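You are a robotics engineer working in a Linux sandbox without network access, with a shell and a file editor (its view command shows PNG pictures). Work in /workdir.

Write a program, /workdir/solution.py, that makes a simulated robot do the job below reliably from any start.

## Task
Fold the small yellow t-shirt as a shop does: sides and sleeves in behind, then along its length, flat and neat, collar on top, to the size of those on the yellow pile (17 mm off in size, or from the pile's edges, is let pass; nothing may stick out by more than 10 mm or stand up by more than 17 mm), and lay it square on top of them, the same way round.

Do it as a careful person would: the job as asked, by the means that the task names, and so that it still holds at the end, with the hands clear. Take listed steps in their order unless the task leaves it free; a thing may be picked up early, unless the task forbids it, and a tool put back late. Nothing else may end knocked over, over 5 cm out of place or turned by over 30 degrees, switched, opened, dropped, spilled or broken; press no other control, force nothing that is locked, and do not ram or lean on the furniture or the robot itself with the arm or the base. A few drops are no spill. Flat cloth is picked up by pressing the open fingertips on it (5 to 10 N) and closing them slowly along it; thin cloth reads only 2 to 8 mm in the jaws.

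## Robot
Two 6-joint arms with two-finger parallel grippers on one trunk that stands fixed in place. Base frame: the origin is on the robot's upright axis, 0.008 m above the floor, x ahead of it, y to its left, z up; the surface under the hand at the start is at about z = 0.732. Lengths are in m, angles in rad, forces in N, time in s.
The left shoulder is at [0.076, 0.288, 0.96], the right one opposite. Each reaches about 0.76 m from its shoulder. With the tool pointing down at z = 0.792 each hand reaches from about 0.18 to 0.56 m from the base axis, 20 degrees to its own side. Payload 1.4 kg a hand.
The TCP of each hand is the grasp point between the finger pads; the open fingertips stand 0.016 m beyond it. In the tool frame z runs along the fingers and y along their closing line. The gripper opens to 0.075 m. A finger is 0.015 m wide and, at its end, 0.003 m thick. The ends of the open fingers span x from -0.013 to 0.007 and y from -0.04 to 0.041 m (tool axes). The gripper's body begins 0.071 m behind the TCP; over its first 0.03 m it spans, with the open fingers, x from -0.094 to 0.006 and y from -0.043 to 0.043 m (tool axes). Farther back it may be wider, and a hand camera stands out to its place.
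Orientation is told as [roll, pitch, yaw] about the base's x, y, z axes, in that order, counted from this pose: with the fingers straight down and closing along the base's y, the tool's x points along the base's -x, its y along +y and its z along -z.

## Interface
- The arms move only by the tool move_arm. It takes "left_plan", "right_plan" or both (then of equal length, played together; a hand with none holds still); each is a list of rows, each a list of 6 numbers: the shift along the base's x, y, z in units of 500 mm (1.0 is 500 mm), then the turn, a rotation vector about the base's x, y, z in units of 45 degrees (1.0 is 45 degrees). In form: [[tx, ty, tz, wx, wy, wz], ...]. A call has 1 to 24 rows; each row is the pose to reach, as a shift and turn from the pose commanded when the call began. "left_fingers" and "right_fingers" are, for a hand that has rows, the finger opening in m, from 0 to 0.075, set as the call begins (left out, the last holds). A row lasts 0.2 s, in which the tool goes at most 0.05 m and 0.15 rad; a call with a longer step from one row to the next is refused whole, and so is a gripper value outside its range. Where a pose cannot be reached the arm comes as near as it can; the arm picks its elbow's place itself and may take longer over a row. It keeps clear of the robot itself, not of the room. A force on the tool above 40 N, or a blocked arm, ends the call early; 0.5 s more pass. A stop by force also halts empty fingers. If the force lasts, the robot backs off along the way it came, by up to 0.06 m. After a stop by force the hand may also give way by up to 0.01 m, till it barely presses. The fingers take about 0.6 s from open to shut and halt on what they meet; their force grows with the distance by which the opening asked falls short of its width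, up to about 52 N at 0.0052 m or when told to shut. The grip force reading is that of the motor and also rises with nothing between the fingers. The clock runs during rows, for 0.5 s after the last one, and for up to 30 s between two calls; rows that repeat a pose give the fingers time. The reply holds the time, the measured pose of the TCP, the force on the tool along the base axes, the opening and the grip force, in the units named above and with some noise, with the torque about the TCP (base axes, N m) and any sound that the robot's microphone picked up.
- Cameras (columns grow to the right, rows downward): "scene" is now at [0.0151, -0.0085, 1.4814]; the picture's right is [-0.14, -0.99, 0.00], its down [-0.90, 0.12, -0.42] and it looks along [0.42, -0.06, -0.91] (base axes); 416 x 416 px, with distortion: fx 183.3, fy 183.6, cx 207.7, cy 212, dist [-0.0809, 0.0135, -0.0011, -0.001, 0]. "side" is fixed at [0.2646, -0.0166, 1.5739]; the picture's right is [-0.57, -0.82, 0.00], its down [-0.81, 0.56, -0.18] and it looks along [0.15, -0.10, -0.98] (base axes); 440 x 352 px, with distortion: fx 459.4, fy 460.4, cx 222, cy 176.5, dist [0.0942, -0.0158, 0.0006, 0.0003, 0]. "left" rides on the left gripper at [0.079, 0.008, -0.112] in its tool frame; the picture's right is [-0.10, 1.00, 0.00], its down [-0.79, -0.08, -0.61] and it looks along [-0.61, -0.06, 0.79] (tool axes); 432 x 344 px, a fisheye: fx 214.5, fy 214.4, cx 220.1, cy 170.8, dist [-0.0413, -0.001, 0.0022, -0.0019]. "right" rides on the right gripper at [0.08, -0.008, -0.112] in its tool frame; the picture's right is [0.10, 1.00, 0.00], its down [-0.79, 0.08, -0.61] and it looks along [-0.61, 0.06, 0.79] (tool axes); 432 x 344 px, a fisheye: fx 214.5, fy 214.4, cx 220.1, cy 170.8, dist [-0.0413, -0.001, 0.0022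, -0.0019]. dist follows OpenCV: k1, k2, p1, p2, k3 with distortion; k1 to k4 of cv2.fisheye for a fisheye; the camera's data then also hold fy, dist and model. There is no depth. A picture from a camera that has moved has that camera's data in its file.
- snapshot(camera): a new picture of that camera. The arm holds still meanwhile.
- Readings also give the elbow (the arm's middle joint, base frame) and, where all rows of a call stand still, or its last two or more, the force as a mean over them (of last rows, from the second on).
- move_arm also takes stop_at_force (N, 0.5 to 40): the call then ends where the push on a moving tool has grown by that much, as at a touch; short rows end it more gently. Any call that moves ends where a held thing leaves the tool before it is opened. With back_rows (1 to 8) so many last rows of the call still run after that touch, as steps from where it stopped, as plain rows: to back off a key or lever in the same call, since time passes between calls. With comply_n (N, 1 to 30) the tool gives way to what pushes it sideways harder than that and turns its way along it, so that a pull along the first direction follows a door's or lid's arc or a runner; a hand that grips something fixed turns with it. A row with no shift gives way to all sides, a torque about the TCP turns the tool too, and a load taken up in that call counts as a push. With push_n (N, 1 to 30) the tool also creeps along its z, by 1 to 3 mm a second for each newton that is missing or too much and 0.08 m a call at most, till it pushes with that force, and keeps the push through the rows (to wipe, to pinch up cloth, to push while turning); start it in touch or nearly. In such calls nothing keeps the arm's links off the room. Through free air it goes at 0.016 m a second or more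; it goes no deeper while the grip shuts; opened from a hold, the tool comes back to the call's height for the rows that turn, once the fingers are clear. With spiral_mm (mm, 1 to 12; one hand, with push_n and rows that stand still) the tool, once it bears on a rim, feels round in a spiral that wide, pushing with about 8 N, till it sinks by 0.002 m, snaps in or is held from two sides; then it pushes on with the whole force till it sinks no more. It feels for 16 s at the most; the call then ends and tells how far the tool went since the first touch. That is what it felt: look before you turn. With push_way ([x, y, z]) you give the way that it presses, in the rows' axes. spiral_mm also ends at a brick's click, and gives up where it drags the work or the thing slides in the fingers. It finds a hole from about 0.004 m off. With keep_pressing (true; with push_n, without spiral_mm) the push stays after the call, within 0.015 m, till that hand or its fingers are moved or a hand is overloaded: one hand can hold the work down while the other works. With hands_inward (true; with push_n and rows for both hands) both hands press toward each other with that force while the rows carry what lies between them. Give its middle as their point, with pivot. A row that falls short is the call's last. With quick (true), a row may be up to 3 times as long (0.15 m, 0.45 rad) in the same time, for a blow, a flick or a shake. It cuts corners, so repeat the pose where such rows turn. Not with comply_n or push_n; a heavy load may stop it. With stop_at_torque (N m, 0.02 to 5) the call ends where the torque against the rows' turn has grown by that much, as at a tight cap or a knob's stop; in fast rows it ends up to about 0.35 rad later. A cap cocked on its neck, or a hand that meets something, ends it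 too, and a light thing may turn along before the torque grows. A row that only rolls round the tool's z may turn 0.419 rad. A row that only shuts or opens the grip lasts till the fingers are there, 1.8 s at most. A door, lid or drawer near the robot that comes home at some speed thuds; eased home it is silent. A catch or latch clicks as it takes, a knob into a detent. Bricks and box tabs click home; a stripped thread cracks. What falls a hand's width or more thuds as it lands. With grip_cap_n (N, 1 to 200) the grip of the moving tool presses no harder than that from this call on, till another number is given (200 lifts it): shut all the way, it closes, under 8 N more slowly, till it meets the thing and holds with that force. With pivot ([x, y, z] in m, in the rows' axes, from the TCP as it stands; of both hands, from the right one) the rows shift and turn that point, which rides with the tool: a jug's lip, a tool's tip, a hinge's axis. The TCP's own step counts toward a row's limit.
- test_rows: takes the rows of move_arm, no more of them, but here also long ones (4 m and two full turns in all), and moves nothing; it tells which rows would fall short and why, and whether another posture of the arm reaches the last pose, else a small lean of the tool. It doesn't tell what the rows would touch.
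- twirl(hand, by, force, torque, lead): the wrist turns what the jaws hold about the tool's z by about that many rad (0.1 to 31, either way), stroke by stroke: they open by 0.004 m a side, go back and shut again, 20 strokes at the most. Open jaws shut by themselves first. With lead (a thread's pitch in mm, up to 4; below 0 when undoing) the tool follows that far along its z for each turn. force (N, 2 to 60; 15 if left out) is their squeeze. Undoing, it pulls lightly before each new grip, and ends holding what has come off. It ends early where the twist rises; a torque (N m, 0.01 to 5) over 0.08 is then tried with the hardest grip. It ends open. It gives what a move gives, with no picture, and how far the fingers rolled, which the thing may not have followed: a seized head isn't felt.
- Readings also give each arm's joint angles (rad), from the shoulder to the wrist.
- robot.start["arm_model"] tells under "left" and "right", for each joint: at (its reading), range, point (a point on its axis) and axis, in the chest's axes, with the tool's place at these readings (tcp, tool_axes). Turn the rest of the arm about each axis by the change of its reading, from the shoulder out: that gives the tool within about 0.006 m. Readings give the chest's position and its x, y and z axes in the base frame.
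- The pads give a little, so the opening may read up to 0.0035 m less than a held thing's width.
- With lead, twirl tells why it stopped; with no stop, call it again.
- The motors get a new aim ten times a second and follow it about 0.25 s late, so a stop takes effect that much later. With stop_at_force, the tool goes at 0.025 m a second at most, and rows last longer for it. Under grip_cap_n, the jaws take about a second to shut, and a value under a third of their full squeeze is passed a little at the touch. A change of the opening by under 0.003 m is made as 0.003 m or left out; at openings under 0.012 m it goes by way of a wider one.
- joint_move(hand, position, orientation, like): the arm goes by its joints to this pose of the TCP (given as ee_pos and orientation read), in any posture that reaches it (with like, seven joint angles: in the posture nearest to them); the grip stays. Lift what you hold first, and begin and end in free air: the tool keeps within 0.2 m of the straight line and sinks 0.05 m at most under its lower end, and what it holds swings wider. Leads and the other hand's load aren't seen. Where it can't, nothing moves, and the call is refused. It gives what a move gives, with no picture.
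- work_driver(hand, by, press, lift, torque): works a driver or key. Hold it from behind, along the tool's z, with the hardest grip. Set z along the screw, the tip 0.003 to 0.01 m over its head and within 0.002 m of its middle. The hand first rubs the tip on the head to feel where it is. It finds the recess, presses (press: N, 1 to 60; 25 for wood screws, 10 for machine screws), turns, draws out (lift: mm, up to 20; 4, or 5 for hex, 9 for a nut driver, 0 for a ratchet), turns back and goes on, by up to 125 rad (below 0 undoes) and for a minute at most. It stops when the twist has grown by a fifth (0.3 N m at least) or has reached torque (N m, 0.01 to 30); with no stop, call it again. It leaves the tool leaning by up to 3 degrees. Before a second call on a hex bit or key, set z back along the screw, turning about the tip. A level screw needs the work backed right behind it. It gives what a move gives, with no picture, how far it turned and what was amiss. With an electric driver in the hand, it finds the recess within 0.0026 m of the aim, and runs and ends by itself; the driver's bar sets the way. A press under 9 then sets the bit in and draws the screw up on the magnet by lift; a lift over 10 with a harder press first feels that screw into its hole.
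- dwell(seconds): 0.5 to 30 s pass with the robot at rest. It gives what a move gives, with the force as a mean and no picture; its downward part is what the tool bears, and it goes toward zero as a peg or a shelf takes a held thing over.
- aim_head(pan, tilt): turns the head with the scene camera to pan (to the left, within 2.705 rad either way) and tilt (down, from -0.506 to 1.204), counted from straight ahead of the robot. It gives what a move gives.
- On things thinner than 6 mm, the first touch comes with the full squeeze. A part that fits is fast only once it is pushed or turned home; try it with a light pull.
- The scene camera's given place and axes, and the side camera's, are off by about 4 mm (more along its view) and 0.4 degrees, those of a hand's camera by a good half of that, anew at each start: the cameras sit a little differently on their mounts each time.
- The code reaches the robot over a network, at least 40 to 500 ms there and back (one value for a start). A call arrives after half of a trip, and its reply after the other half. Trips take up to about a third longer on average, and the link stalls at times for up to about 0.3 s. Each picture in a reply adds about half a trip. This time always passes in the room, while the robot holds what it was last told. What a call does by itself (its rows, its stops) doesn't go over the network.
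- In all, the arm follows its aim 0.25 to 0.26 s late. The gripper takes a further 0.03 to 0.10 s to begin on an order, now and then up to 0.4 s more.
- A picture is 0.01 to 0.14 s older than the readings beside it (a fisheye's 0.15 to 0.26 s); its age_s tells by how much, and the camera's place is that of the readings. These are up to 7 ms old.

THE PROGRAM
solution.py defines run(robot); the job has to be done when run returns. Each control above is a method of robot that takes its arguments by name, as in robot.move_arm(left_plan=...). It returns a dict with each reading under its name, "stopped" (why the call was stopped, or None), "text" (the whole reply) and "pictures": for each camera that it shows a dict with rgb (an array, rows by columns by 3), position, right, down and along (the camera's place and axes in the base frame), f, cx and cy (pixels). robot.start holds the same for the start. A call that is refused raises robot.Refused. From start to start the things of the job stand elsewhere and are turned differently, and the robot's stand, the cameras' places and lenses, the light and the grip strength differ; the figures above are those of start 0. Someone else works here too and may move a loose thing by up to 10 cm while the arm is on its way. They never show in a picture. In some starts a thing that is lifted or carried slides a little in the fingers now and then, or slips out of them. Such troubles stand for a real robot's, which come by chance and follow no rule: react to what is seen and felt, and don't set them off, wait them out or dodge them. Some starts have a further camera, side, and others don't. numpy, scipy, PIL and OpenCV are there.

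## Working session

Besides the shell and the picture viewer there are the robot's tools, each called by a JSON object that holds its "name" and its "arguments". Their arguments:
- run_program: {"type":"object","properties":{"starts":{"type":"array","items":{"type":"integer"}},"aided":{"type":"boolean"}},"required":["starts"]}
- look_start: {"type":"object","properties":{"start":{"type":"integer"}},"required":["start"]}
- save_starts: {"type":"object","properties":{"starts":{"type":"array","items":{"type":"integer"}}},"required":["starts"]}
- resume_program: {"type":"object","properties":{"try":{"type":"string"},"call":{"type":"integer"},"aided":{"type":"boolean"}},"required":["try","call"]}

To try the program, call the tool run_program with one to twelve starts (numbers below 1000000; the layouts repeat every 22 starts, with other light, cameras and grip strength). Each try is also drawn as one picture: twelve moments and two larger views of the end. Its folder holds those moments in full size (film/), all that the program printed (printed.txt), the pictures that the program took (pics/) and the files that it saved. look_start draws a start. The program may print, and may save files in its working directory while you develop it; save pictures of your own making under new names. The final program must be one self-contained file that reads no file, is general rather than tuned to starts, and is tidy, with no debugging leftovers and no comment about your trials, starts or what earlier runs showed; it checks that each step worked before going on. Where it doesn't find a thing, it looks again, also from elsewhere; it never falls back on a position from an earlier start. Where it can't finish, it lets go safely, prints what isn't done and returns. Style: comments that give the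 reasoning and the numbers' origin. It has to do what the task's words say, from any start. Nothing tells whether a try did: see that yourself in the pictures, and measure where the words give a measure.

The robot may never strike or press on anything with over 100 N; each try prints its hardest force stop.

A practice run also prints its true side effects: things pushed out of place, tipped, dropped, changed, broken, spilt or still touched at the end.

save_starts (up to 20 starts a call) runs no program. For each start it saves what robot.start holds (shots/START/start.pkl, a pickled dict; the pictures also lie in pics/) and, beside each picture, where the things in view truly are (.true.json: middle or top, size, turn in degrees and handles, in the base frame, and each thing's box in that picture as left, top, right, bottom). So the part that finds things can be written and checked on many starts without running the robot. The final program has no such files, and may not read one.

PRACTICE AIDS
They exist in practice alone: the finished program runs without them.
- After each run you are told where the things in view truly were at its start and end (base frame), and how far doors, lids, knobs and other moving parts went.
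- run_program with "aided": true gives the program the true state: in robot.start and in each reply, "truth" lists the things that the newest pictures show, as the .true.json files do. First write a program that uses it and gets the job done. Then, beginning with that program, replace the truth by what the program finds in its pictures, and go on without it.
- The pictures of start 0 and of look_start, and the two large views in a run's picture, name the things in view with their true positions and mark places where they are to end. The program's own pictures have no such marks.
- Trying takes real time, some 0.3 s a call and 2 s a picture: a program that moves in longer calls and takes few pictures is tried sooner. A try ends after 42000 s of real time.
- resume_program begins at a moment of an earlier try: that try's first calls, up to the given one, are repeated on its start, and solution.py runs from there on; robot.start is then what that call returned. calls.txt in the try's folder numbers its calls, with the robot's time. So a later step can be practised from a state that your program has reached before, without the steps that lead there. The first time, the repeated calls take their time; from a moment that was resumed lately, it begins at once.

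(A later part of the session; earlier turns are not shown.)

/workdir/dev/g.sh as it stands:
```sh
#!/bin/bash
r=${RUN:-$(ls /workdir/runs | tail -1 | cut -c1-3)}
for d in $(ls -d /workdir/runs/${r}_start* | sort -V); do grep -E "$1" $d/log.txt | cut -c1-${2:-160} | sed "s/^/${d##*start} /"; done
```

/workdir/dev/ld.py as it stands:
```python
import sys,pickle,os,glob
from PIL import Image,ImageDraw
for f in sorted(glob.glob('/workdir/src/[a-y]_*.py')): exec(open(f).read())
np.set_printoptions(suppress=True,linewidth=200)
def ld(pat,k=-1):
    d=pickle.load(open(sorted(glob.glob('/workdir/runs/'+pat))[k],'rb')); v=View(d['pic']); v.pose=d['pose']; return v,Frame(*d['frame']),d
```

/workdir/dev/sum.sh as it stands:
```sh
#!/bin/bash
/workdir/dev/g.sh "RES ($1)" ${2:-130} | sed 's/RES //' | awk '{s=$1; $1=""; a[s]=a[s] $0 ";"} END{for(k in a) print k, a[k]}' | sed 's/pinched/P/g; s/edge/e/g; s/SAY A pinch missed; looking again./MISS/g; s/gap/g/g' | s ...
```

View /tmp/b.png

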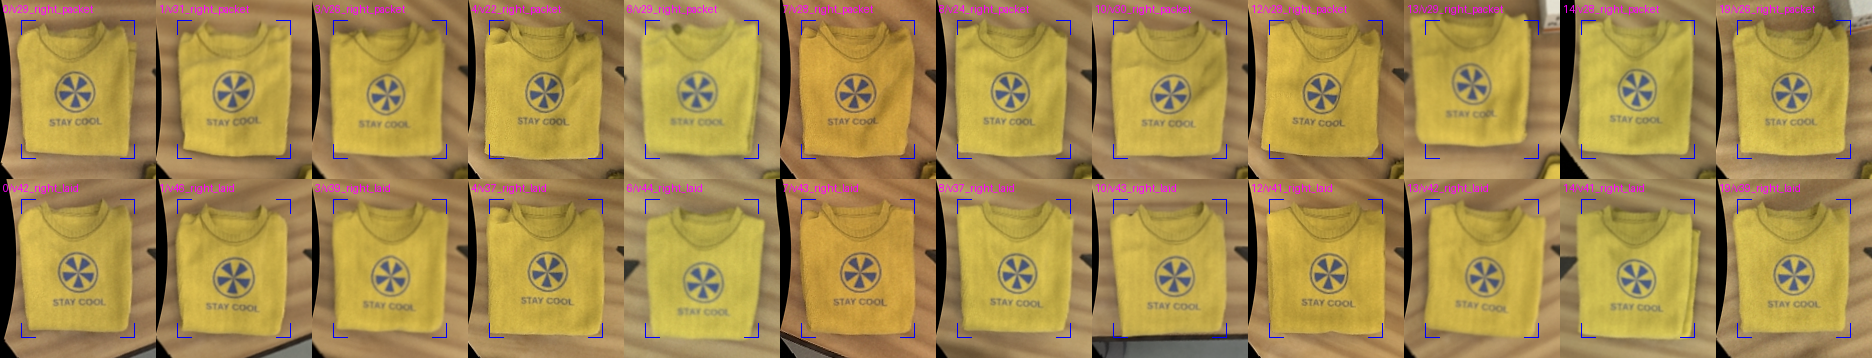

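View /tmp/a.png

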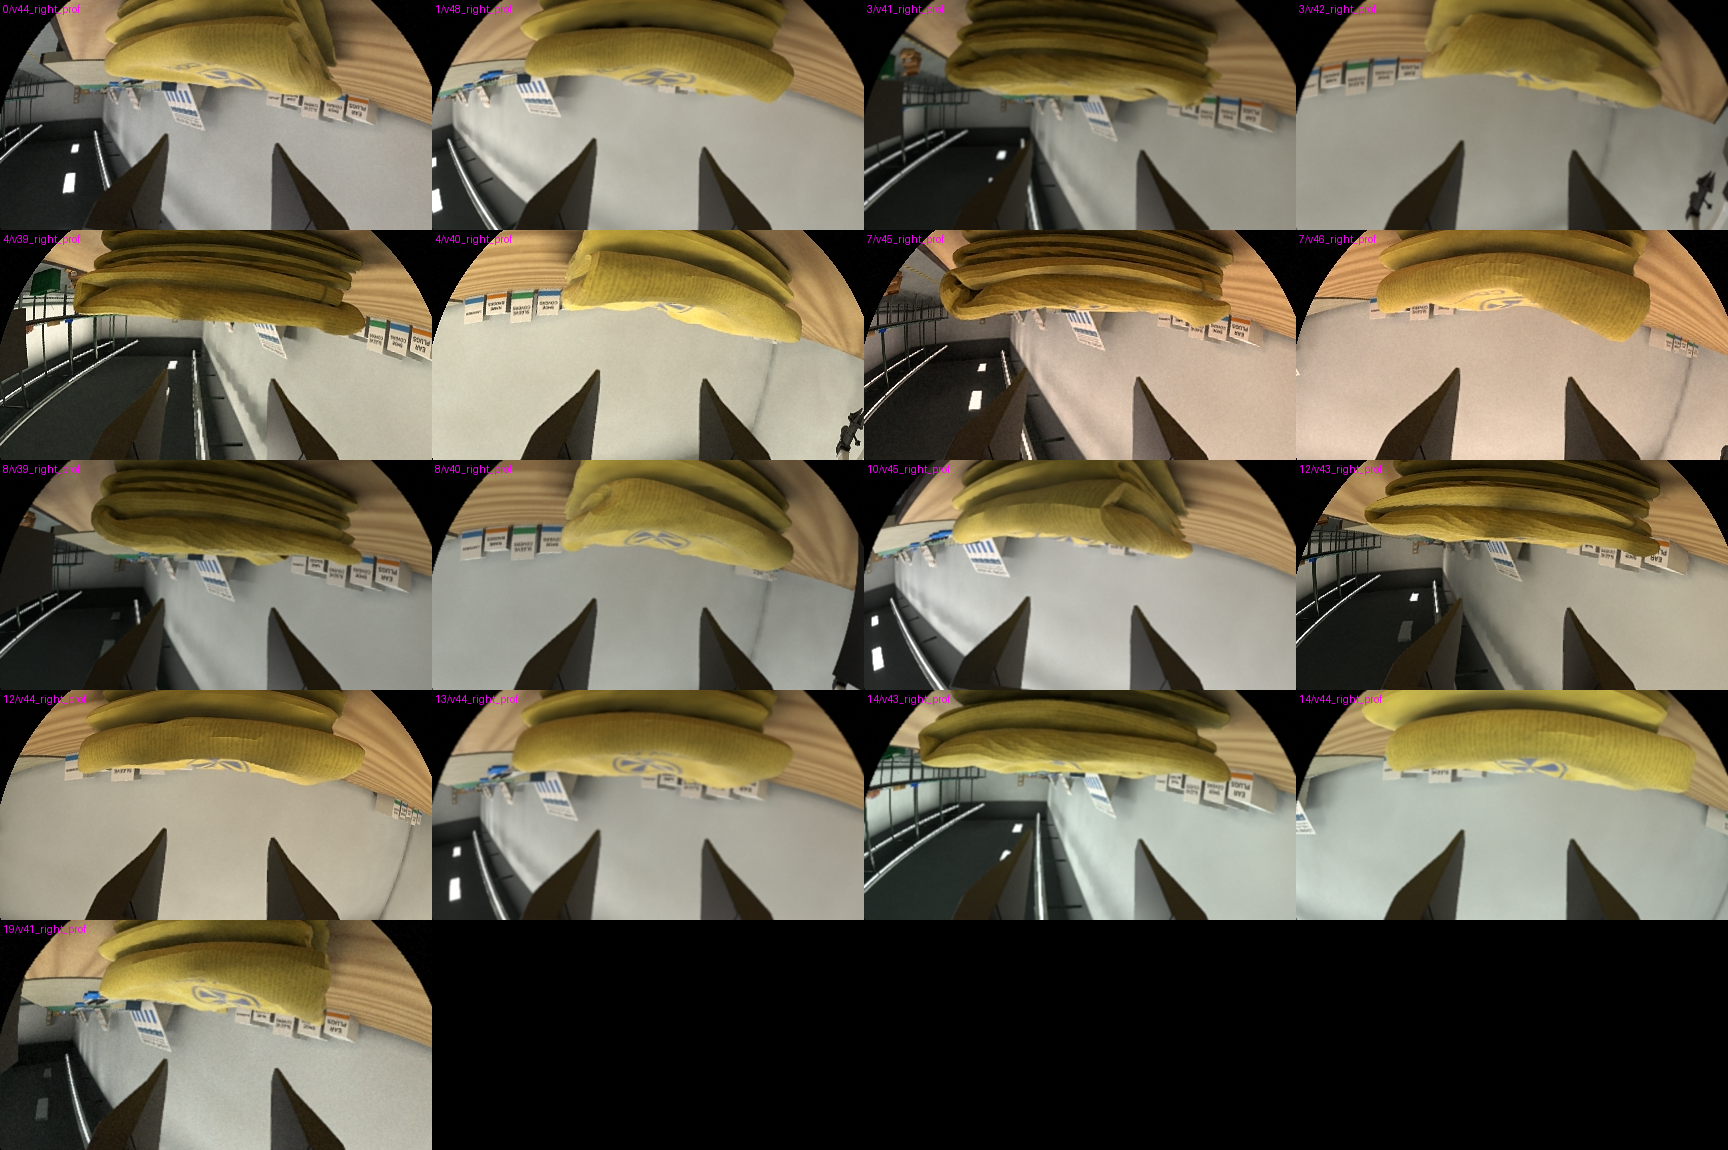

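```bash
cd /workdir; export RUN=044; cat dev/pm.py; grep -vE '^   truth' runs/044_start14/log.txt | grep -E 'turn|pile2|packet|drag|RES (goal|located|at |tri|SAY|pile|gap)' | cut -c1-170 | tail -90
```

```text
"""how far the pile's top shirt has moved at each look of the drag"""
exec(open('/workdir/dev/ld.py').read())
r=os.environ.get('RUN') or sorted(os.listdir('/workdir/runs'))[-1][:3]
for d in sorted(glob.glob(f'/workdir/runs/{r}_start*'),key=lambda s:int(s.split('start')[1])):
    out=[]; p0=None
    for f in sorted(glob.glob(d+'/v*e_pile.pkl')+glob.glob(d+'/v*e_packet.pkl')+glob.glob(d+'/v*t_drag.pkl')+glob.glob(d+'/v*e_laid.pkl')):
        p=sorted([t for t in pickle.load(open(f,'rb'))['truth'] or [] if t['name'].startswith('folded')],key=lambda t:-t['centre'][2])
        if len(p)<2: out.append('-'); continue
        c=np.array(p[0]['centre']); p0=c if p0 is None else p0
        if 'pile' not in f: out.append('%.0f'%(np.linalg.norm(c-p0)*1e3))
    print(d.split('start')[1]+':',*out,end=' | ')
print()
RES pile 88 [547 -466 781] 9.3
RES gap 2.8 [5]
RES gap 3.2 [3]
RES gap 3.4 3.6 [6 8]
RES located 79 [-4 7] -0.6
RES goal 14.3 [-215 308] 155 287
turn     t=233.5 rt=1460 r tip=[211.2  12.2  76.1] lag=[ 4.5 -5.5 -4. ] [-0.1  0.1 -0.1] F=[-4.4, -4.9, -0.3] gap=74.6 gf=0.0 m=0.50 
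turn     t=235.5 rt=1476 r tip=[211.2  10.1  14.6] lag=[ 4.6 -3.5 -0.4] [-0.1  0.  -0.1] F=[-1.9, -1.1, 2.3] gap=74.6 gf=0.1 m=0.68 
turn     t=237.7 rt=1561 r tip=[210.4  10.1   8.3] lag=[ 5.4 -3.4 -6.7] [-0.1  0.1 -0.1] F=[-0.9, 0.3, 6.2] gap=74.4 gf=0.1 m=0.69 
turn     t=244.9 rt=1828 r tip=[59.5 55.   7.4] lag=[-3.7  0.1 -7.3] [1.1 2.2 1.2] F=[1.5, 2.3, 7.5] gap=74.6 gf=0.1 m=0.08 
turn     t=247.0 rt=1866 r tip=[52.4 58.6 79.6] lag=[ 7.  -3.7  2.2] [-0.2  0.1 -0.1] F=[6.4, 3.6, -0.3] gap=74.6 gf=0.1 m=0.04 
turn     t=252.5 rt=1870 r tip=[484.  588.9 227.7] lag=[ 4.5 -6.2  2.4] [ 0.1  0.1 -0.1] F=[0.1, 2.3, -0.8] gap=74.6 gf=0.1 m=0.22 
RES located 86 [5 -2] 8.5
RES goal 14.3 [-84 196] 8.5 197
turn     t=259.9 rt=1875 r tip=[228.6  -4.1  77.7] lag=[ 4.  -1.  -2.3] [ 0.3  0.2 -0.1] F=[1.8, 0.7, 0.2] gap=74.6 gf=0.0 m=0.07 
turn     t=262.0 rt=1887 r tip=[229.   -6.7  16.8] lag=[ 5.4 -3.2  1.8] [ 0.1  0.1 -0.1] F=[-7.1, -4.5, 1.1] gap=74.6 gf=0.4 m=0.06 
turn     t=264.1 rt=1956 r tip=[229.2  -6.1  10. ] lag=[ 5.3 -2.5 -5. ] [ 0.1  0.  -0. ] F=[-3.4, -1.7, 6.1] gap=74.6 gf=0.1 m=0.07 
turn     t=268.7 rt=2077 r tip=[ 326.  -207.2   13.1] lag=[13.2  2.8 -2.3] [ 1.1 -1.9  0.2] F=[0.0, 1.6, 6.1] gap=74.4 gf=0.0 m=0.05 
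turn     t=270.7 rt=2113 r tip=[ 330.4 -211.7   81.6] lag=[ 5.9 -2.3 -1.5] [-0.3  0.1 -0. ] F=[-9.7, -0.5, 1.2] gap=74.6 gf=0.0 m=0.04 
turn     t=277.2 rt=2117 r tip=[-389.3 -304.5  223.9] lag=[ 5.3 -2.7 -1.5] [-0.1 -0.1 -0.1] F=[-0.2, -3.3, 0.6] gap=74.6 gf=0.0 m=0.24 
RES located 83 [11 5] 1.6
RES goal 14.3 [14 -3] 1.6 47
pile2    t=285.4 rt=2123 r tip=[261.   21.3 209.5] lag=[ 4.7 -2.9  0.7] [-0.1  0.1 -0.2] F=[8.6, -1.1, 2.7] gap=74.6 gf=0.1 m=0.10 
pile2    t=291.4 rt=2126 r tip=[-243.   -45.2  178.2] lag=[ 6.7 -3.7 -1. ] [ 0.2 -0.2 -0.1] F=[1.4, -2.6, 0.7] gap=74.6 gf=0.1 m=0.23 
RES pile 85 [0 0 0] 9.4
packet   t=298.4 rt=2131 r tip=[194.2 -27.  250.8] lag=[ 7.2 -4.3 -0.3] [-0.1 -0.1 -0.1] F=[-8.8, 0.3, -1.6] gap=74.6 gf=0.1 m=0.04 
packet   t=303.9 rt=2134 r tip=[-494.6  -84.9  225.8] lag=[ 6.1 -2.2  0.3] [-0.1 -0.1 -0.2] F=[1.4, -3.0, 1.5] gap=74.6 gf=0.0 m=0.24 
RES packet 221 [181 187] [5 5] -1.6 em [-8 -2]
packet   t=309.4 rt=2138 r tip=[132.8 -71.9  89.6] lag=[ 4.7 -5.  -0.3] [-0.1  0.1  0.1] F=[1.8, 0.2, 0.0] gap=54.6 gf=0.0 m=0.05 
packet   t=311.4 rt=2147 r tip=[133.4 -73.2  15.9] lag=[ 5.8 -6.1 -0.1] [ 0.5  0.1 -0.2] F=[8.1, -0.2, -2.0] gap=54.6 gf=0.2 m=0.03 
packet   t=313.2 rt=2181 r tip=[133.3 -72.5  10.7] lag=[ 5.4 -5.5 -5.3] [ 0.5  0.2 -0.2] F=[-0.3, -0.7, 8.7] gap=54.4 gf=0.1 m=0.04 
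packet   t=315.8 rt=2233 r tip=[140.3 -72.4   8.6] lag=[11.4 -2.7 -7.6] [ 1.1 -1.2  0.1] F=[-2.9, 0.0, 8.1] gap=4.4 gf=54.3 m=0.04 
RES gap 4.4 [9]
packet   t=317.0 rt=2259 r tip=[134.1 -72.3  26.9] lag=[ 5.9 -4.8 -3.1] [-0.3 -0.3  0.5] F=[7.5, 0.7, -2.0] gap=4.4 gf=54.1 m=0.05 
drag     t=320.9 rt=2349 r tip=[234.8 -14.2  24.5] lag=[ 7.  -3.1  4.5] [ 0.1 -0.3 -0. ] F=[1.5, -0.9, 1.1] gap=4.4 gf=53.8 m=0.03 
RES tri 2 0.4 0.6
RES at [101 12] 8.8
drag     t=323.1 rt=2390 r tip=[214.8 -35.4  22.2] lag=[ 7.1 -4.5  2.2] [ 0.3 -0.5  0.3] F=[-4.7, 2.8, 1.2] gap=4.4 gf=54.2 m=0.02 
RES tri 2 0.5 -1.0
RES at [73 3] 6.7
drag     t=325.5 rt=2448 r tip=[186.6 -46.2  21.3] lag=[ 8.2 -4.2  1.3] [ 0.1 -0.4  0.4] F=[7.1, -3.0, -1.6] gap=4.4 gf=54.2 m=0.01 
RES tri 2 1.1 -0.3
RES at [45 -3] 2.0
drag     t=328.0 rt=2508 r tip=[148.5 -46.   22.1] lag=[ 7.1 -4.2  2.1] [ 0.1 -0.4  0.3] F=[9.2, -5.6, -0.5] gap=4.2 gf=54.2 m=0.13 
RES tri 2 0.6 -0.4
RES at [16 13] -0.6
drag     t=330.0 rt=2539 r tip=[138.  -58.7  23.5] lag=[ 7.3 -4.2  3.5] [ 0.2 -0.2  0.1] F=[2.0, -1.5, 0.8] gap=4.2 gf=53.7 m=0.06 
RES tri 2 0.5 -0.9
RES at [-1 17] 1.1
drag     t=332.0 rt=2570 r tip=[135.9 -58.4  21.9] lag=[ 5.2 -4.3  1.9] [ 0.4 -0.1  0.1] F=[5.1, -2.9, 0.1] gap=30.4 gf=0.0 m=0.07 
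drag     t=334.0 rt=2590 r tip=[114.2 -78.5  50.3] lag=[ 5.  -3.6  0.4] [0.2 0.2 0.1] F=[-1.1, 0.6, -0.5] gap=30.4 gf=0.1 m=0.03 
drag     t=335.4 rt=2591 r tip=[114.2 -78.6  50.1] lag=[ 5.  -3.7  0.2] [0.2 0.2 0.1] F=[-2.0, 1.0, -1.3] gap=40.2 gf=0.1 m=0.03 
drag     t=336.9 rt=2592 r tip=[117.8 -85.5 121.5] lag=[ 4.7 -6.1  1.4] [-0.1  0.3  0.2] F=[4.8, -3.6, -1.2] gap=40.2 gf=0.1 m=-0.01 
drag     t=339.9 rt=2593 r tip=[-242.   -46.8  180.3] lag=[ 8.3 -5.4  0.9] [ 0.2 -0.2 -0.1] F=[0.3, -3.6, 1.4] gap=40.2 gf=0.0 m=0.22 
RES packet 214 [184 203] [-6 1] -1.5 em [-10 0]
RES SAY The shirt measures 193 x 214 mm, those of the pile 177 x 212 mm; its edges are within 12 mm of theirs.
RES SAY Done.
```

```bash
cd /workdir; cat src/b_vision.py src/d_cal.py
```

```text
# ---------------------------------------------------------------------------
# Pictures
# ---------------------------------------------------------------------------

# The flat shirt's pattern (u from the hem, v from the middle; measured in a picture
# from above): hem corner, armpit, the cuff's two ends, shoulder seam, collar.
HALF_PATTERN = [(-0.002, 0.167), (0.259, 0.168), (0.247, 0.204), (0.338, 0.262), (0.352, 0.246),
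                (0.393, 0.176), (0.406, 0.149), (0.437, 0.071), (0.451, 0.054), (0.438, 0.031)]
NECK = 0.4345           # u of the neck opening's middle
CLOTH_EDGE = 0.003      # height of the flat shirt's visible edge over the table
# The same for a shirt of the pile, from its middle: fold, side, shoulder, collar.
HALF_FOLDED = [(-0.105, 0.055), (-0.098, 0.081), (-0.06, 0.087), (0.08, 0.0885), (0.088, 0.083),
               (0.094, 0.0625), (0.107, 0.048), (0.098, 0.028)]


def mirrored(half, neck):
    return np.array(half + [(neck, 0.0)] + [(u, -v) for u, v in half[::-1]])


PATTERN, FOLDED = mirrored(HALF_PATTERN, NECK), mirrored(HALF_FOLDED, 0.0955)
STRIP = mirrored([(0.0, 0.09), (0.43, 0.09)] + HALF_PATTERN[-3:], NECK)     # with both sides folded in


def outline_points(polygon, step=0.008):
    """Points along a clockwise polygon, and its outward normals there."""
    points, normals = [], []
    for a, b in zip(polygon, np.roll(polygon, -1, 0)):
        count = max(1, int(np.linalg.norm(b - a) / step))
        along = unit(b - a)
        points += [a + (b - a) * (k + 0.5) / count for k in range(count)]
        normals += [(-along[1], along[0])] * count
    return np.array(points), np.array(normals)


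class View:
    """A picture, its camera's pose (columns of axes: right, down, along) and its colour classes."""

    def __init__(self, picture):
        self.lens = picture
        self.rgb = np.asarray(picture["rgb"], np.float32)
        self.told = (np.array(picture["position"], float),
                     np.array([picture[k] for k in ("right", "down", "along")], float).T)
        self.pose = self.told
        # Logarithms make the measures blind to brightness; the offset calms dark, grainy pixels.
        red, green, blue = np.moveaxis(np.log(cv2.GaussianBlur(self.rgb, (0, 0), 0.6) + 12), -1, 0)
        self.warmth = red - blue                # cloth and wood; not the grey robot or room
        tint = 2 * green - red - blue           # cloth about 0.63, wood about 0.15
        # The black arms can take on a warm cast, but have under half the table's brightness.
        self.warmth[red < np.median(red[self.warmth > 0.35]) - 0.5] = 0.0
        warm = tint[self.warmth > 0.35]
        cloth, wood = warm[warm > 0.4], warm[warm <= 0.4]
        level = (np.median(cloth) + np.median(wood)) / 2 if min(len(cloth), len(wood)) > 300 else 0.4
        self.yellow = tint - level              # above 0 on yellow cloth

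    def project(self, points, pose=None):
        """Pixel (column, row) of each point; far outside the picture where the lens can't see it."""
        position, axes = pose or self.pose
        x, y, z = np.moveaxis((points - position) @ axes, -1, 0)
        k = self.lens["dist"]
        radius = np.hypot(x, y).clip(1e-9)
        angle = np.arctan2(radius, z)
        if self.lens["model"] == "fisheye":
            t = angle**2
            scale = angle * (1 + t * (k[0] + t * (k[1] + t * (k[2] + t * k[3])))) / radius
            col, row, seen = x * scale, y * scale, angle < 1.35
        else:
            a, b = x / z.clip(0.02), y / z.clip(0.02)
            t = a * a + b * b
            scale = 1 + t * (k[0] + t * (k[1] + t * k[4]))
            col = a * scale + 2 * k[2] * a * b + k[3] * (t + 2 * a * a)
            row = b * scale + k[2] * (t + 2 * b * b) + 2 * k[3] * a * b
            seen = angle < 1.08
        pixels = np.stack([self.lens["f"] * col + self.lens["cx"], self.lens["fy"] * row + self.lens["cy"]], -1)
        return np.where(seen[..., None], pixels, -1e3)

    @staticmethod
    def sample(image, pixels, outside=np.nan):
        return map_coordinates(image, [pixels[..., 1], pixels[..., 0]], order=1, cval=outside)

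    def classes(self, points):
        """+1 where a point shows yellow cloth, -1 where it shows the table, 0 where it is hidden."""
        pixels = self.project(points)
        yellow, warm = self.sample(self.yellow, pixels, -1.0), self.sample(self.warmth, pixels, 0.0)
        return np.where(yellow > 0, 1.0, np.where(warm > 0.35, -1.0, 0.0))

    def edges(self, points, normals, reach):
        """Look across a predicted outline, reach pixels each way, for where cloth gives way to table.

        Returns the points that have such an edge, the edge's pixels and its normals in the picture.
        """
        pixels = self.project(points)
        along = self.project(points + 0.001 * np.cross(UP, normals)) - pixels
        across = unit(along[:, ::-1] * [-1, 1])
        across *= np.sign(np.sum((self.project(points + 0.001 * normals) - pixels) * across, 1))[:, None]
        steps = np.arange(-reach, reach + 0.1, 0.5)
        line = self.sample(self.yellow, pixels[:, None] + steps[:, None] * across[:, None])
        cost = np.where((line[:, :-1] > 0) & (line[:, 1:] <= 0), abs(steps[:-1]), np.inf)
        found = pixels + (steps[cost.argmin(1)] + 0.25)[:, None] * across
        good = np.isfinite(cost.min(1)) & (self.sample(self.warmth, found + 3 * across, 0.0) > 0.35)
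        good &= (self.sample(self.yellow, found + 3 * across) < 0) & (self.sample(self.yellow, found - 3 * across) > 0)
        points, found, across = points[good], found[good], across[good]
        # Blur mixes colours linearly, so the share of cloth colour summed across the edge
        # places it to a fraction of a pixel however sharp the camera is.
        steps = np.linspace(-2.5, 2.5, 11)
        line = self.sample(self.rgb @ np.float32([-1, 2, -1]), found[:, None] + steps[:, None] * across[:, None], 0.0)
        share = ((line - line[:, -1:]) / (line[:, :1] - line[:, -1:]).clip(1.0)).clip(-0.2, 1.2)
        return points, found + (0.5 * share.sum(1) - 2.75)[:, None] * across, across

    def trace(self, frame, a, b, height, reach=0.035):
        """The cloth's edge (u, v) within reach of the line from a to b, with the table to that line's left."""
        share = np.linspace(0, 1, 2 + int(np.linalg.norm(np.subtract(b, a)) / 0.005))[:, None]
        points = frame.at(*(a + share * np.subtract(b, a)).T, height)
        normal = unit(np.cross(UP, points[-1] - points[0]))
        pixels = np.median(np.linalg.norm(self.project(points + reach * normal) - self.project(points), axis=1))
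        points, found, across = self.edges(points, np.tile(normal, (len(points), 1)), np.clip(round(pixels), 3, 60))
        for _ in range(2):
            pixels = self.project(points)
            per_metre = np.sum((self.project(points + 0.001 * normal) - pixels) * across, 1) / 0.001
            points = points + (np.sum((found - pixels) * across, 1) / per_metre)[:, None] * normal
        return frame.local(points)[:, :2]


def on_table(frame, polygon, height):
    """A polygon's outline points and normals, laid out in a frame."""
    points, normals = outline_points(polygon)
    return frame.at(*points.T, height), frame.at(*normals.T) - frame.origin


def fit_outline(view, polygon, frame, height, reaches=(8, 4, 3), height_known=True):
    """Shift and turn a frame until the polygon lies on the cloth's edges. Also the share that does."""
    total = len(outline_points(polygon)[0])
    for reach in reaches:
        points, found, across = view.edges(*on_table(frame, polygon, height), reach)
        if len(points) < 0.2 * total:
            return frame, 0.0
        local = frame.local(points)

        def misfit(x):
            return np.sum((view.project(frame.moved(*x).at(*local.T)) - found) * across, 1)

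        x, rest = best_fit(misfit, np.zeros(3 if height_known else 4), outlier=reach / 4)
        frame = frame.moved(*x)
    return frame, np.sum(abs(rest) < reach / 3) / total


def search(view, polygon, guess, height, span=0.15, turn=0.6, cell=0.006):
    """Try a polygon at every place within span of a guess, and every turn within turn; returns the best frame."""
    middle = np.array([(polygon[:, 0].min() + polygon[:, 0].max()) / 2, 0.0])
    half = 5 + int(np.linalg.norm(polygon - middle, axis=1).max() / cell)
    grid = cell * np.arange(-half - int(span / cell), half + int(span / cell) + 1)
    around = Frame(*guess.at(*middle), 0.0)
    seen = view.classes(around.at(grid[:, None], grid, height)).astype(np.float32)
    best = (-np.inf,)
    for yaw in guess.yaw + 0.06 * np.arange(-int(turn / 0.06), int(turn / 0.06) + 1):
        corners = (polygon - middle) @ rot_z(yaw)[:2, :2].T / cell + half
        inside = cv2.fillPoly(np.zeros((2 * half + 1,) * 2, np.float32), [np.int32(corners[:, ::-1].round())], 1.0)
        # Cloth inside the polygon and table in a rim round it both count for it.
        score = cv2.matchTemplate(seen, 2 * inside - cv2.dilate(inside, np.ones((9, 9))), cv2.TM_CCORR)
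        i, j = np.unravel_index(score.argmax(), score.shape)
        best = max(best, (score[i, j], grid[i + half], grid[j + half], wrap(yaw)))
    return around.moved(*best[1:]).moved(-middle[0], 0.0)


def fit_line(along, across):
    """Slope and offset of a straight edge, little swayed by a bulge or a rounded corner."""
    return best_fit(lambda x: np.polyval(x, along) - across, [0.0, np.median(across)], outlier=0.003)[0]


class Piece:
    """The shirt with its sides folded in, as traced in one picture.

    frame lies on its middle line. sides (by hand), near and far hold the (u, v) of its edges in that frame.
    """

    def __init__(self, view, frame, near, far, height):
        for _ in range(2):
            ends = [(near + 0.015, 0.09), (far - 0.035, 0.09)]
            self.sides = {"left": view.trace(frame, *ends, height),
                          "right": view.trace(frame, *np.multiply(ends, [1, -1])[::-1], height)}
            if min(map(len, self.sides.values())) < 8:
                raise Trouble("the shirt's folded sides can't be made out")
            left, right = (fit_line(*self.sides[hand].T) for hand in HANDS)
            slope, offset = (left + right) / 2
            self.frame, frame = frame, frame.moved(0.0, offset, np.arctan(slope))
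        self.view, self.widths = view, np.polyval(left - right, [ends[0][0], ends[1][0]])
        self.near = view.trace(self.frame, (near, -0.07), (near, 0.07), height)
        self.far = view.trace(self.frame, (far - 0.012, 0.08), (far - 0.012, -0.08), height)


def disturbed(before, after, table):
    """Whether cloth has come or gone between two pictures, over more than a blurred edge's width."""
    grid = Frame(0, 0, table, 0).at(np.arange(0.15, 0.85, 0.003)[:, None], np.arange(-0.8, 0.6, 0.003), 0.01)
    same = before.classes(grid) * after.classes(grid)
    changed = np.uint8(same < 0) & cv2.erode(np.uint8(same != 0), np.ones((9, 9)))    # not at an arm's outline
    return cv2.morphologyEx(changed, cv2.MORPH_OPEN, np.ones((4, 4))).sum() > 120


# ---------------------------------------------------------------------------
# Calibration
# ---------------------------------------------------------------------------

class Calibration:
    """Turns readings into true poses.

    The hands lie up to 2 cm and 6 degrees from where they are read, too much for pinching an edge.
    The flat shirt is a target of known shape that all cameras see, so one fit over a dozen pictures
    ties the head camera, both arms and the table together.
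    """

    # Expected size of each error (m, rad). The camera mounts' are from the robot's description.
    HEAD_SPREAD = [0.004, 0.004, 0.006] + [0.007] * 3
    ARM_SPREAD = ([0.0025] * 3 + [0.005] * 3                    # the hand camera's mount
                  + [0.02, 0.005, 0.005, 0.01, 0.02]            # the arm's mount: shift and tilt
                  + [0.01, 0.03, 0.02, 0.07, 0.04, 0.05]        # the joints' zeros
                  + [0.02])                                     # the wrist's sag under the hand

    def __init__(self):
        self.table = 0.738      # "about 0.732", give or take a centimetre: only a first guess
        self.errors = {"scene": np.zeros(6), "left": np.zeros(18), "right": np.zeros(18)}
        self.fingertips = []

    def true_pose(self, hand, tcp, axes, errors=None):
        """Where the TCP and tool axes are when they read so."""
        e = self.errors[hand] if errors is None else errors
        q = inverse(hand, tcp, axes)[0]
        _, model_tcp, model_axes = forward(hand, q)
        sag = e[17] * np.sin(q[4]) * np.cos(q[1] + q[2] + q[3])
        _, true_tcp, true_axes = forward(hand, q + e[11:17] + [0, 0, 0, 0, sag, 0])
        tilt = rot([e[9], e[10], 0.0])
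        true_tcp = shoulder(hand) + e[6:9] + tilt @ (true_tcp - shoulder(hand))
        return tcp + true_tcp - model_tcp, tilt @ true_axes @ model_axes.T @ axes

    def command(self, hand, tip, axes):
        """The TCP pose to command so that the fingertips truly come to this pose."""
        goal = tip - axes @ TIP
        tcp, ask = goal, axes
        for _ in range(3):
            true_tcp, true_axes = self.true_pose(hand, tcp, ask)
            tcp, ask = tcp + goal - true_tcp, ask @ true_axes.T @ axes
        return tcp, rot(rot_vector(ask))

    def camera_pose(self, camera, view, reading, errors=None):
        e = self.errors[camera] if errors is None else errors
        position, axes = view.told
        if camera in HANDS:
            true_tcp, true_axes = self.true_pose(camera, *reading, e)
            turn = true_axes @ reading[1].T
            position, axes = true_tcp + turn @ (position - reading[0]), turn @ axes
        return position + axes @ e[:3], axes @ rot(e[3:6])

    def note_fingertips(self, hand, view, reading):
        """Find the open fingers' dark ends in their camera's picture: they tell how it sits on the hand."""
        # The points of the two ends that stand highest in the picture, in tool axes.
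        ends = reading[0] + np.array([[0.008, -0.0385, 0.0127], [0.008, 0.0385, 0.0127]]) @ reading[1].T
        found = []
        for col, row in view.project(ends, view.told).astype(int) - 16:
            patch = cv2.resize(view.rgb[row:row + 33, col:col + 33, 0], None, fx=4, fy=4, interpolation=cv2.INTER_CUBIC)
            dark = patch < (np.median(patch) + np.percentile(patch, 3)) / 2
            _, labels, stats, _ = cv2.connectedComponentsWithStats(np.uint8(dark))
            rows, cols = np.nonzero(labels == 1 + stats[1:, cv2.CC_STAT_AREA].argmax())
            if rows.min() == 0 or dark.mean() > 0.35:       # something else that is dark lies behind it
                return
            found.append([col + cols[rows < rows.min() + 6].mean() / 4 - 0.375, row + rows.min() / 4 - 0.5])
        self.fingertips.append((hand, view, ends, np.array(found)))

    @staticmethod
    def match(view, shirt):
        """Move one camera freely until the pattern lies on the shirt; returns the edges found, or None."""
        points, normals = on_table(shirt, PATTERN, CLOTH_EDGE)
        position, axes = view.pose
        rim = np.stack([points - 0.012 * normals, points + 0.012 * normals])
        best = (-np.inf,)
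        for a in np.arange(-0.2, 0.21, 0.025):
            for b in np.arange(-0.2, 0.21, 0.025):
                view.pose = position, axes @ rot([a, b, 0.0])
                inner, outer = view.classes(rim)
                best = max(best, (inner.sum() - outer.sum() - 50 * np.hypot(a, b), a, b))

        def pose(x):
            return position + x[:3], axes @ rot(x[3:])

        x = np.array([0, 0, 0, best[1], best[2], 0.0])
        for reach in (16, 12, 8, 5, 3):
            view.pose = pose(x)
            seen, found, across = view.edges(points, normals, reach)
            if len(seen) < 50:
                return None

            def misfit(x):
                return np.append(np.sum((view.project(seen, pose(x)) - found) * across, 1), x[:3] / 0.02)

            x, rest = best_fit(misfit, x, outlier=reach / 4)
        close = abs(rest[:-3]) < 1.5
        return (shirt.local(seen[close]), found[close], across[close]) if close.mean() > 0.75 else None

    def solve(self, shots, shirt):
        """Fit all errors and the shirt's place to shots of (camera, view, reading, edges)."""
        parts = {"scene": slice(4, 10), "left": slice(10, 28), "right": slice(28, 46)}
        spread = np.array(self.HEAD_SPREAD + 2 * self.ARM_SPREAD)

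        def misfit(x):
            frame, rows = Frame(*x[:4]), []
            for camera, view, reading, (local, found, across) in shots:
                pose = self.camera_pose(camera, view, reading, x[parts[camera]])
                # The head is stiff; a hand's pictures also carry the play in its joints.
                weight = 2.0 if camera == "scene" else 0.4
                rows.append(weight * np.sum((view.project(frame.at(*local.T), pose) - found) * across, 1))
            for hand, view, ends, found in self.fingertips:
                e, (position, axes) = x[parts[hand]], view.told
                rows.append((view.project(ends, (position + axes @ e[:3], axes @ rot(e[3:6]))) - found).ravel())
            return np.concatenate(rows + [x[4:] / spread])

        start = np.concatenate([shirt.origin, [shirt.yaw]] + [self.errors[c] for c in parts])
        x, rest = best_fit(misfit, start, rounds=3)
        self.errors = {camera: x[part] for camera, part in parts.items()}
        self.table = x[2]
        return Frame(*x[:4]), np.sqrt(np.mean(rest**2))


# ---------------------------------------------------------------------------
# Finding the shirt and the pile
# ---------------------------------------------------------------------------

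# Where the head looks for things, in this order: ahead, then to both sides.
GLANCES = [(0.45, 0.0), (0.4, -0.3), (0.4, 0.3), (0.2, -0.5), (0.2, 0.5)]
# Swing from the shirt's bearing, reach, height, pitch, lean and roll: spread over the poses of the work.
CALIBRATION_POSES = [(0.2, 0.40, 0.20, 0.15, 0.0, 0.0), (0.4, 0.52, 0.11, 0.45, 0.1, 0.6),
                     (0.3, 0.33, 0.11, 0.1, -0.3, 1.1), (0.0, 0.42, 0.10, 0.1, 0.2, 0.2),
                     (0.0, 0.58, 0.12, 0.55, 0.1, -0.4), (-0.45, 0.47, 0.11, 0.1, 0.1, -1.1),
                     (-0.3, 0.30, 0.11, 0.45, 0.2, -1.0), (0.1, 0.26, 0.15, 0.4, -0.1, 0.0)]
# How far a hand's yaw, pitch and lean may be off where the arm can't take the pose asked.
FREE = np.array([0.5, 0.8, 1.3])        # in the air
LOOSE = np.array([0.6, 0.6, 0.5])       # with cloth in the jaws
LEVEL = np.array([0.4, 0.6, 0.01])      # at a pinch, where both fingertips must touch
EXACT = np.array([0.02, 0.75, 0.02])    # sliding cloth, which turns with the hand
STEADY = np.array([0.15, 0.06, 0.08])   # aiming the hand's camera


def first_plan(planner, options):
    """The plan for the first option that the arms can carry out."""
    trouble = Trouble("there is no room to work in")
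    for option in options:
        try:
            return planner(option)
        except Trouble as why:
            trouble = why
    raise trouble


def find_flat_shirt(rig):
    for glance in GLANCES:
        rig.face(glance)
        view = rig.look()
        guess = search(view, PATTERN, Frame(0.2, 0.0, rig.cal.table, 0.0), CLOTH_EDGE, 0.7, np.pi, 0.008)
        shirt, share = fit_outline(view, PATTERN, guess, CLOTH_EDGE)
        if share > 0.5:
            return shirt, view
    raise Trouble("no flat yellow shirt was found")


def calibrate(rig):
    """Find the flat shirt and use it to calibrate the cameras and arms. Returns its frame."""
    def shoot(camera):
        view = rig.look(camera)
        reading = rig.reading(camera) if camera in HANDS else None
        edges = cal.match(view, shirt)
        if edges is not None:
            shots.append((camera, view, reading, edges))
            if reading:
                cal.note_fingertips(camera, view, reading)
        return view

    for _ in range(3):
        cal = rig.cal = Calibration()
        shirt = find_flat_shirt(rig)[0]
        middle, shots = shirt.at(0.23, 0.0), []
        for aside in (-0.45, 0.25, -0.1):
            rig.face(middle + [0.0, aside, 0.0])
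            before = shoot("scene")
        for hand in HANDS:
            side = SIDE[hand]
            for k, (swing, reach, height, pitch, lean, roll) in enumerate(CALIBRATION_POSES):
                arm = Frame(*shoulder(hand)[:2], cal.table, bearing(hand, middle) + side * swing)
                axes = aim(arm.yaw, pitch, side * lean) @ rot_z(side * roll)
                # A pose too close to the beam is taken farther out, or not at all.
                tips = [tip for tip in arm.at(reach + np.array([0.0, 0.04, 0.08]), 0.0, height)
                        if rig.room(hand, tip, axes).min() > -0.05]
                if tips:
                    rig.travel({hand: (tips[0], axes)})
                    shoot(hand)
                if k == 0:      # the first pose is high; the low ones need the arm's worst error known
                    shirt = cal.solve(shots, shirt)[0]
            rig.park([hand])
        shirt, misfit = cal.solve(shots, shirt)
        cameras, before.pose = [shot[0] for shot in shots], cal.camera_pose("scene", before, None)
        if misfit < 1.0 and min(map(cameras.count, HANDS)) >= 4 and not disturbed(before, rig.look(), cal.table):
            return shirt
    raise Trouble("the cameras and arms could not be calibrated")


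def look_from_above(rig, thing):
    """A hand camera's picture from straight over a folded shirt, which shows its outline and not its sides."""
    def plan(option):
        back, hand, heading = option
        # So placed, the camera has the shirt's width just between the fingers and the picture's rim.
        # That stays so if, for want of reach, the hand is swung back about the shirt's near end.
        end = Frame(*thing.origin, wrap(2 * thing.yaw) / 2).moved(-0.115, 0.0)
        tip = end.at(*rot_y(-back) @ [0.155, 0.02 * heading, 0.215])
        return {hand: rig.ease(hand, tip, (end.yaw + heading * np.pi / 2, -0.03, -(0.4 + back) * heading), STEADY)}

    goal = first_plan(plan, [(back, hand, heading * SIDE[hand]) for back in np.arange(0.0, 0.9, 0.15)
                             for hand in by_nearness(thing.origin) for heading in (1, -1)])
    rig.travel(goal, fingers=OPEN)
    view = rig.look(*goal)
    view.warmth[:] = 1.0        # nothing hides the cloth from here: all that isn't yellow lies beyond its edge
    rig.park()
    return view


def fit_pile(view, guess):
    """The top shirt's frame and the share of its outline seen. Its size in the picture tells its height."""
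    fits = [fit_outline(view, FOLDED, search(view, FOLDED, guess.moved(0, 0, turn), 0.0, 0.12, 0.8, 0.004), 0.0,
                        (16, 8, 4), height_known=False) for turn in np.arange(4) * np.pi / 2]
    return max(fits, key=lambda fit: fit[1])


def find_pile(rig):
    """Find the pile with the head, near where it was if that is known, and measure it from above."""
    facing, tries = rig.facing, [(rig.pile.origin, 0.12)] if rig.pile else []
    for spot, span in tries + [(glance, 0.4) for glance in GLANCES[1:]]:
        rig.face(spot)
        # From the head the pile's top and sides are one patch, which is centred at about half its height.
        guess = search(rig.look(), FOLDED, Frame(*spot[:2], rig.cal.table, 0.0), 0.02, span, np.pi / 2, 0.008)
        guess = guess.moved(0, 0, w=0.04)
        try:
            pile, share = fit_pile(look_from_above(rig, guess), guess)
        except Trouble:
            continue
        NOTE("pile", share * 100, (rig.pile.local(pile.origin) if rig.pile else pile.origin) * 1e3, np.degrees(pile.yaw))
        if share > 0.78 and 0.015 < pile.origin[2] - rig.cal.table < 0.1:
            rig.pile = pile
            rig.face(facing)
            return
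    raise Trouble("the yellow pile was not found")


def look_for(rig, spot, locate):
    """locate(view, span) on a picture from the head; failing that, with the head turned and over a wider span."""
    def attempt(aside):
        if aside is not None:
            rig.face(spot + [0.0, aside, 0.0])
        view = rig.look()
        if np.mean(view.classes(rig.pile.at(*outline_points(0.88 * FOLDED)[0].T)) < 0) > 0.1:
            print("The pile has been moved; looking for it again.")
            find_pile(rig)
            view = rig.look()
        return locate(view, 0.15 if aside is None else 0.22)

    return first_plan(attempt, (None, 0.0, 0.25, -0.25))
```

```bash
cd /workdir; for r in 039 040 041 042 043; do echo $r; RUN=$r python3 dev/pm.py | tr '|' '\n' | grep -E ' ([3-9]|[0-9][0-9]) ' | cut -c1-100; done; RUN=044 dev/sum.sh 'at ' | cut -c1-200; RUN=043 dev/sum.sh 'at ' | grep '^1 ' | cut -c1-300; RUN=042 dev/sum.sh 'at ' | grep -E '^(4|15) ' | cut -c1-400; cat dev/dr.py; RUN=044 python3 dev/dr.py 14 6 10 13
```

```text
039
040
041
0: 0 6 6 6 6 
042
 4: 0 9 16 28 28 28 28 
 7: - - 0 7 7 10 10 10 - 
 10: - - 0 11 11 11 11 11 - 
 11: 0 1 1 5 5 5 5 
 15: 0 1 20 33 33 33 33 
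043
1: - - 0 16 16 16 16 16 - 
0  at [94 23] 13.3; at [70 7] 14.0; at [43 0] 6.6; at [13 1] -0.5; at [0 1] 0.1;
1  at [88 51] 24.5; at [60 38] 36; at [43 14] 37; at [20 1] 20.4; at [-1 6] 1.5; at [-3 8] 0.4;
3  at [98 27] 15.4; at [71 16] 17.4; at [45 5] 15.3; at [16 2] 8.9; at [-2 7] 1.3;
4  at [111 9] 8.8; at [84 -1] 3.6; at [53 -4] -1.6; at [23 1] -4.8; at [12 5] 2.6; at [1 2] -0.5;
6  at [98 36] 15.3; at [72 21] 22.6; at [47 11] 20.3; at [20 -1] 16.2; at [-2 7] 2.2; at [-4 7] -0.2;
7  at [99 42] 18.6; at [73 35] 28.2; at [49 20] 31; at [25 2] 28.5; at [7 0] 3.0; at [0 -1] -0.2;
8  at [98 15] 11.3; at [72 -1] 7.0; at [42 -3] -1.9; at [14 0] -5.5; at [-2 2] 0.5;
10  at [100 15] 10.6; at [74 0] 7.5; at [45 -3] -0.4; at [18 -1] -4.5; at [-1 0] 0.4;
12  at [101 24] 12.8; at [75 11] 14.0; at [48 3] 9.9; at [19 0] 5.4; at [0 -2] -0.6;
13  at [95 38] 22.3; at [72 20] 23.6; at [49 6] 18.2; at [19 2] 10.0; at [-1 0] -0.7;
14  at [101 12] 8.8; at [73 3] 6.7; at [45 -3] 2.0; at [16 13] -0.6; at [-1 17] 1.1;
19  at [96 16] 11.0; at [71 0] 8.4; at [42 -3] -0.7; at [13 1] -3.7; at [1 3] 0.6;
1  at [106 6 56] 28.7 -48; at [78 -4 40] 25.1 -52; at [47 -17 30] 26.9 -68; at [16 -26 21] 27.2 -78; at [-10 18 19] 0.1 18.0;
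4  at [96 -1 -3] -1.0 0.9; at [69 3 -1] -2.5 7.8; at [40 3 2] -0.4 3.6; at [10 -3 1] 2.4 -7.5; at [0 0 0] -0.3 0.9;
15  at [95 0 -1] -0.7 1.7; at [66 2 2] -0.2 2.6; at [37 -2 1] 2.0 -6.7; at [10 -1 -1] 0.4 -2.1; at [-1 -1 -1] -0.0 -0.7;
"""dr.py starts... : the drag's views from above in the pile's frame"""
exec(open('/workdir/dev/ld.py').read())
r=os.environ.get('RUN') or sorted(os.listdir('/workdir/runs'))[-1][:3]
rows=[]; N=int(os.environ.get('W',250))
for s in sys.argv[1:]:
    fs=sorted(glob.glob(f'/workdir/runs/{r}_start{s}/v*t_packet.pkl'))[-1:]+sorted(glob.glob(f'/workdir/runs/{r}_start{s}/v*_drag.pkl')+glob.glob(f'/workdir/runs/{r}_start{s}/v*t_laid.pkl'))
    P=ld(fs[-1].split('runs/')[1])[1].moved(0.22,0); row=[]
    for f in fs:
        v,F,d=ld(f.split('runs/')[1]); q=0.42/N; far='packet' in f
        g=0.27-np.arange(N)*q+0.15*far
        uv=v.project(P.at(g[:,None],g,-0.025 if far else 0.02)).astype(np.float32); a=cv2.remap(d['pic']['rgb'],uv[...,0],uv[...,1],2); a=(a*(210/np.percentile(a[...,0],90))).clip(0,255).astype(np.uint8)
        cv2.polylines(a,[np.int32((g[0]-FOLDED[:,::-1])/q)],True,(0,0,255)); cv2.putText(a,f.split('start')[1][:-4],(3,10),0,0.35,(255,0,255))
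        cv2.circle(a,tuple(np.int32((g[0]-P.local(d['tips']['right'][0])[1::-1])/q).tolist()),2,(255,0,0),-1); row.append(a)
    if os.environ.get('RAW'): row.append(cv2.resize(pickle.load(open(fs[2],'rb'))['pic']['rgb'],(N*432//344,N)))
    rows.append(np.hstack(row))
w=max(a.shape[1] for a in rows); Image.fromarray(np.vstack([np.pad(a,((0,0),(0,w-a.shape[1]),(0,0))) for a in rows])).save('/tmp/a.png')
```

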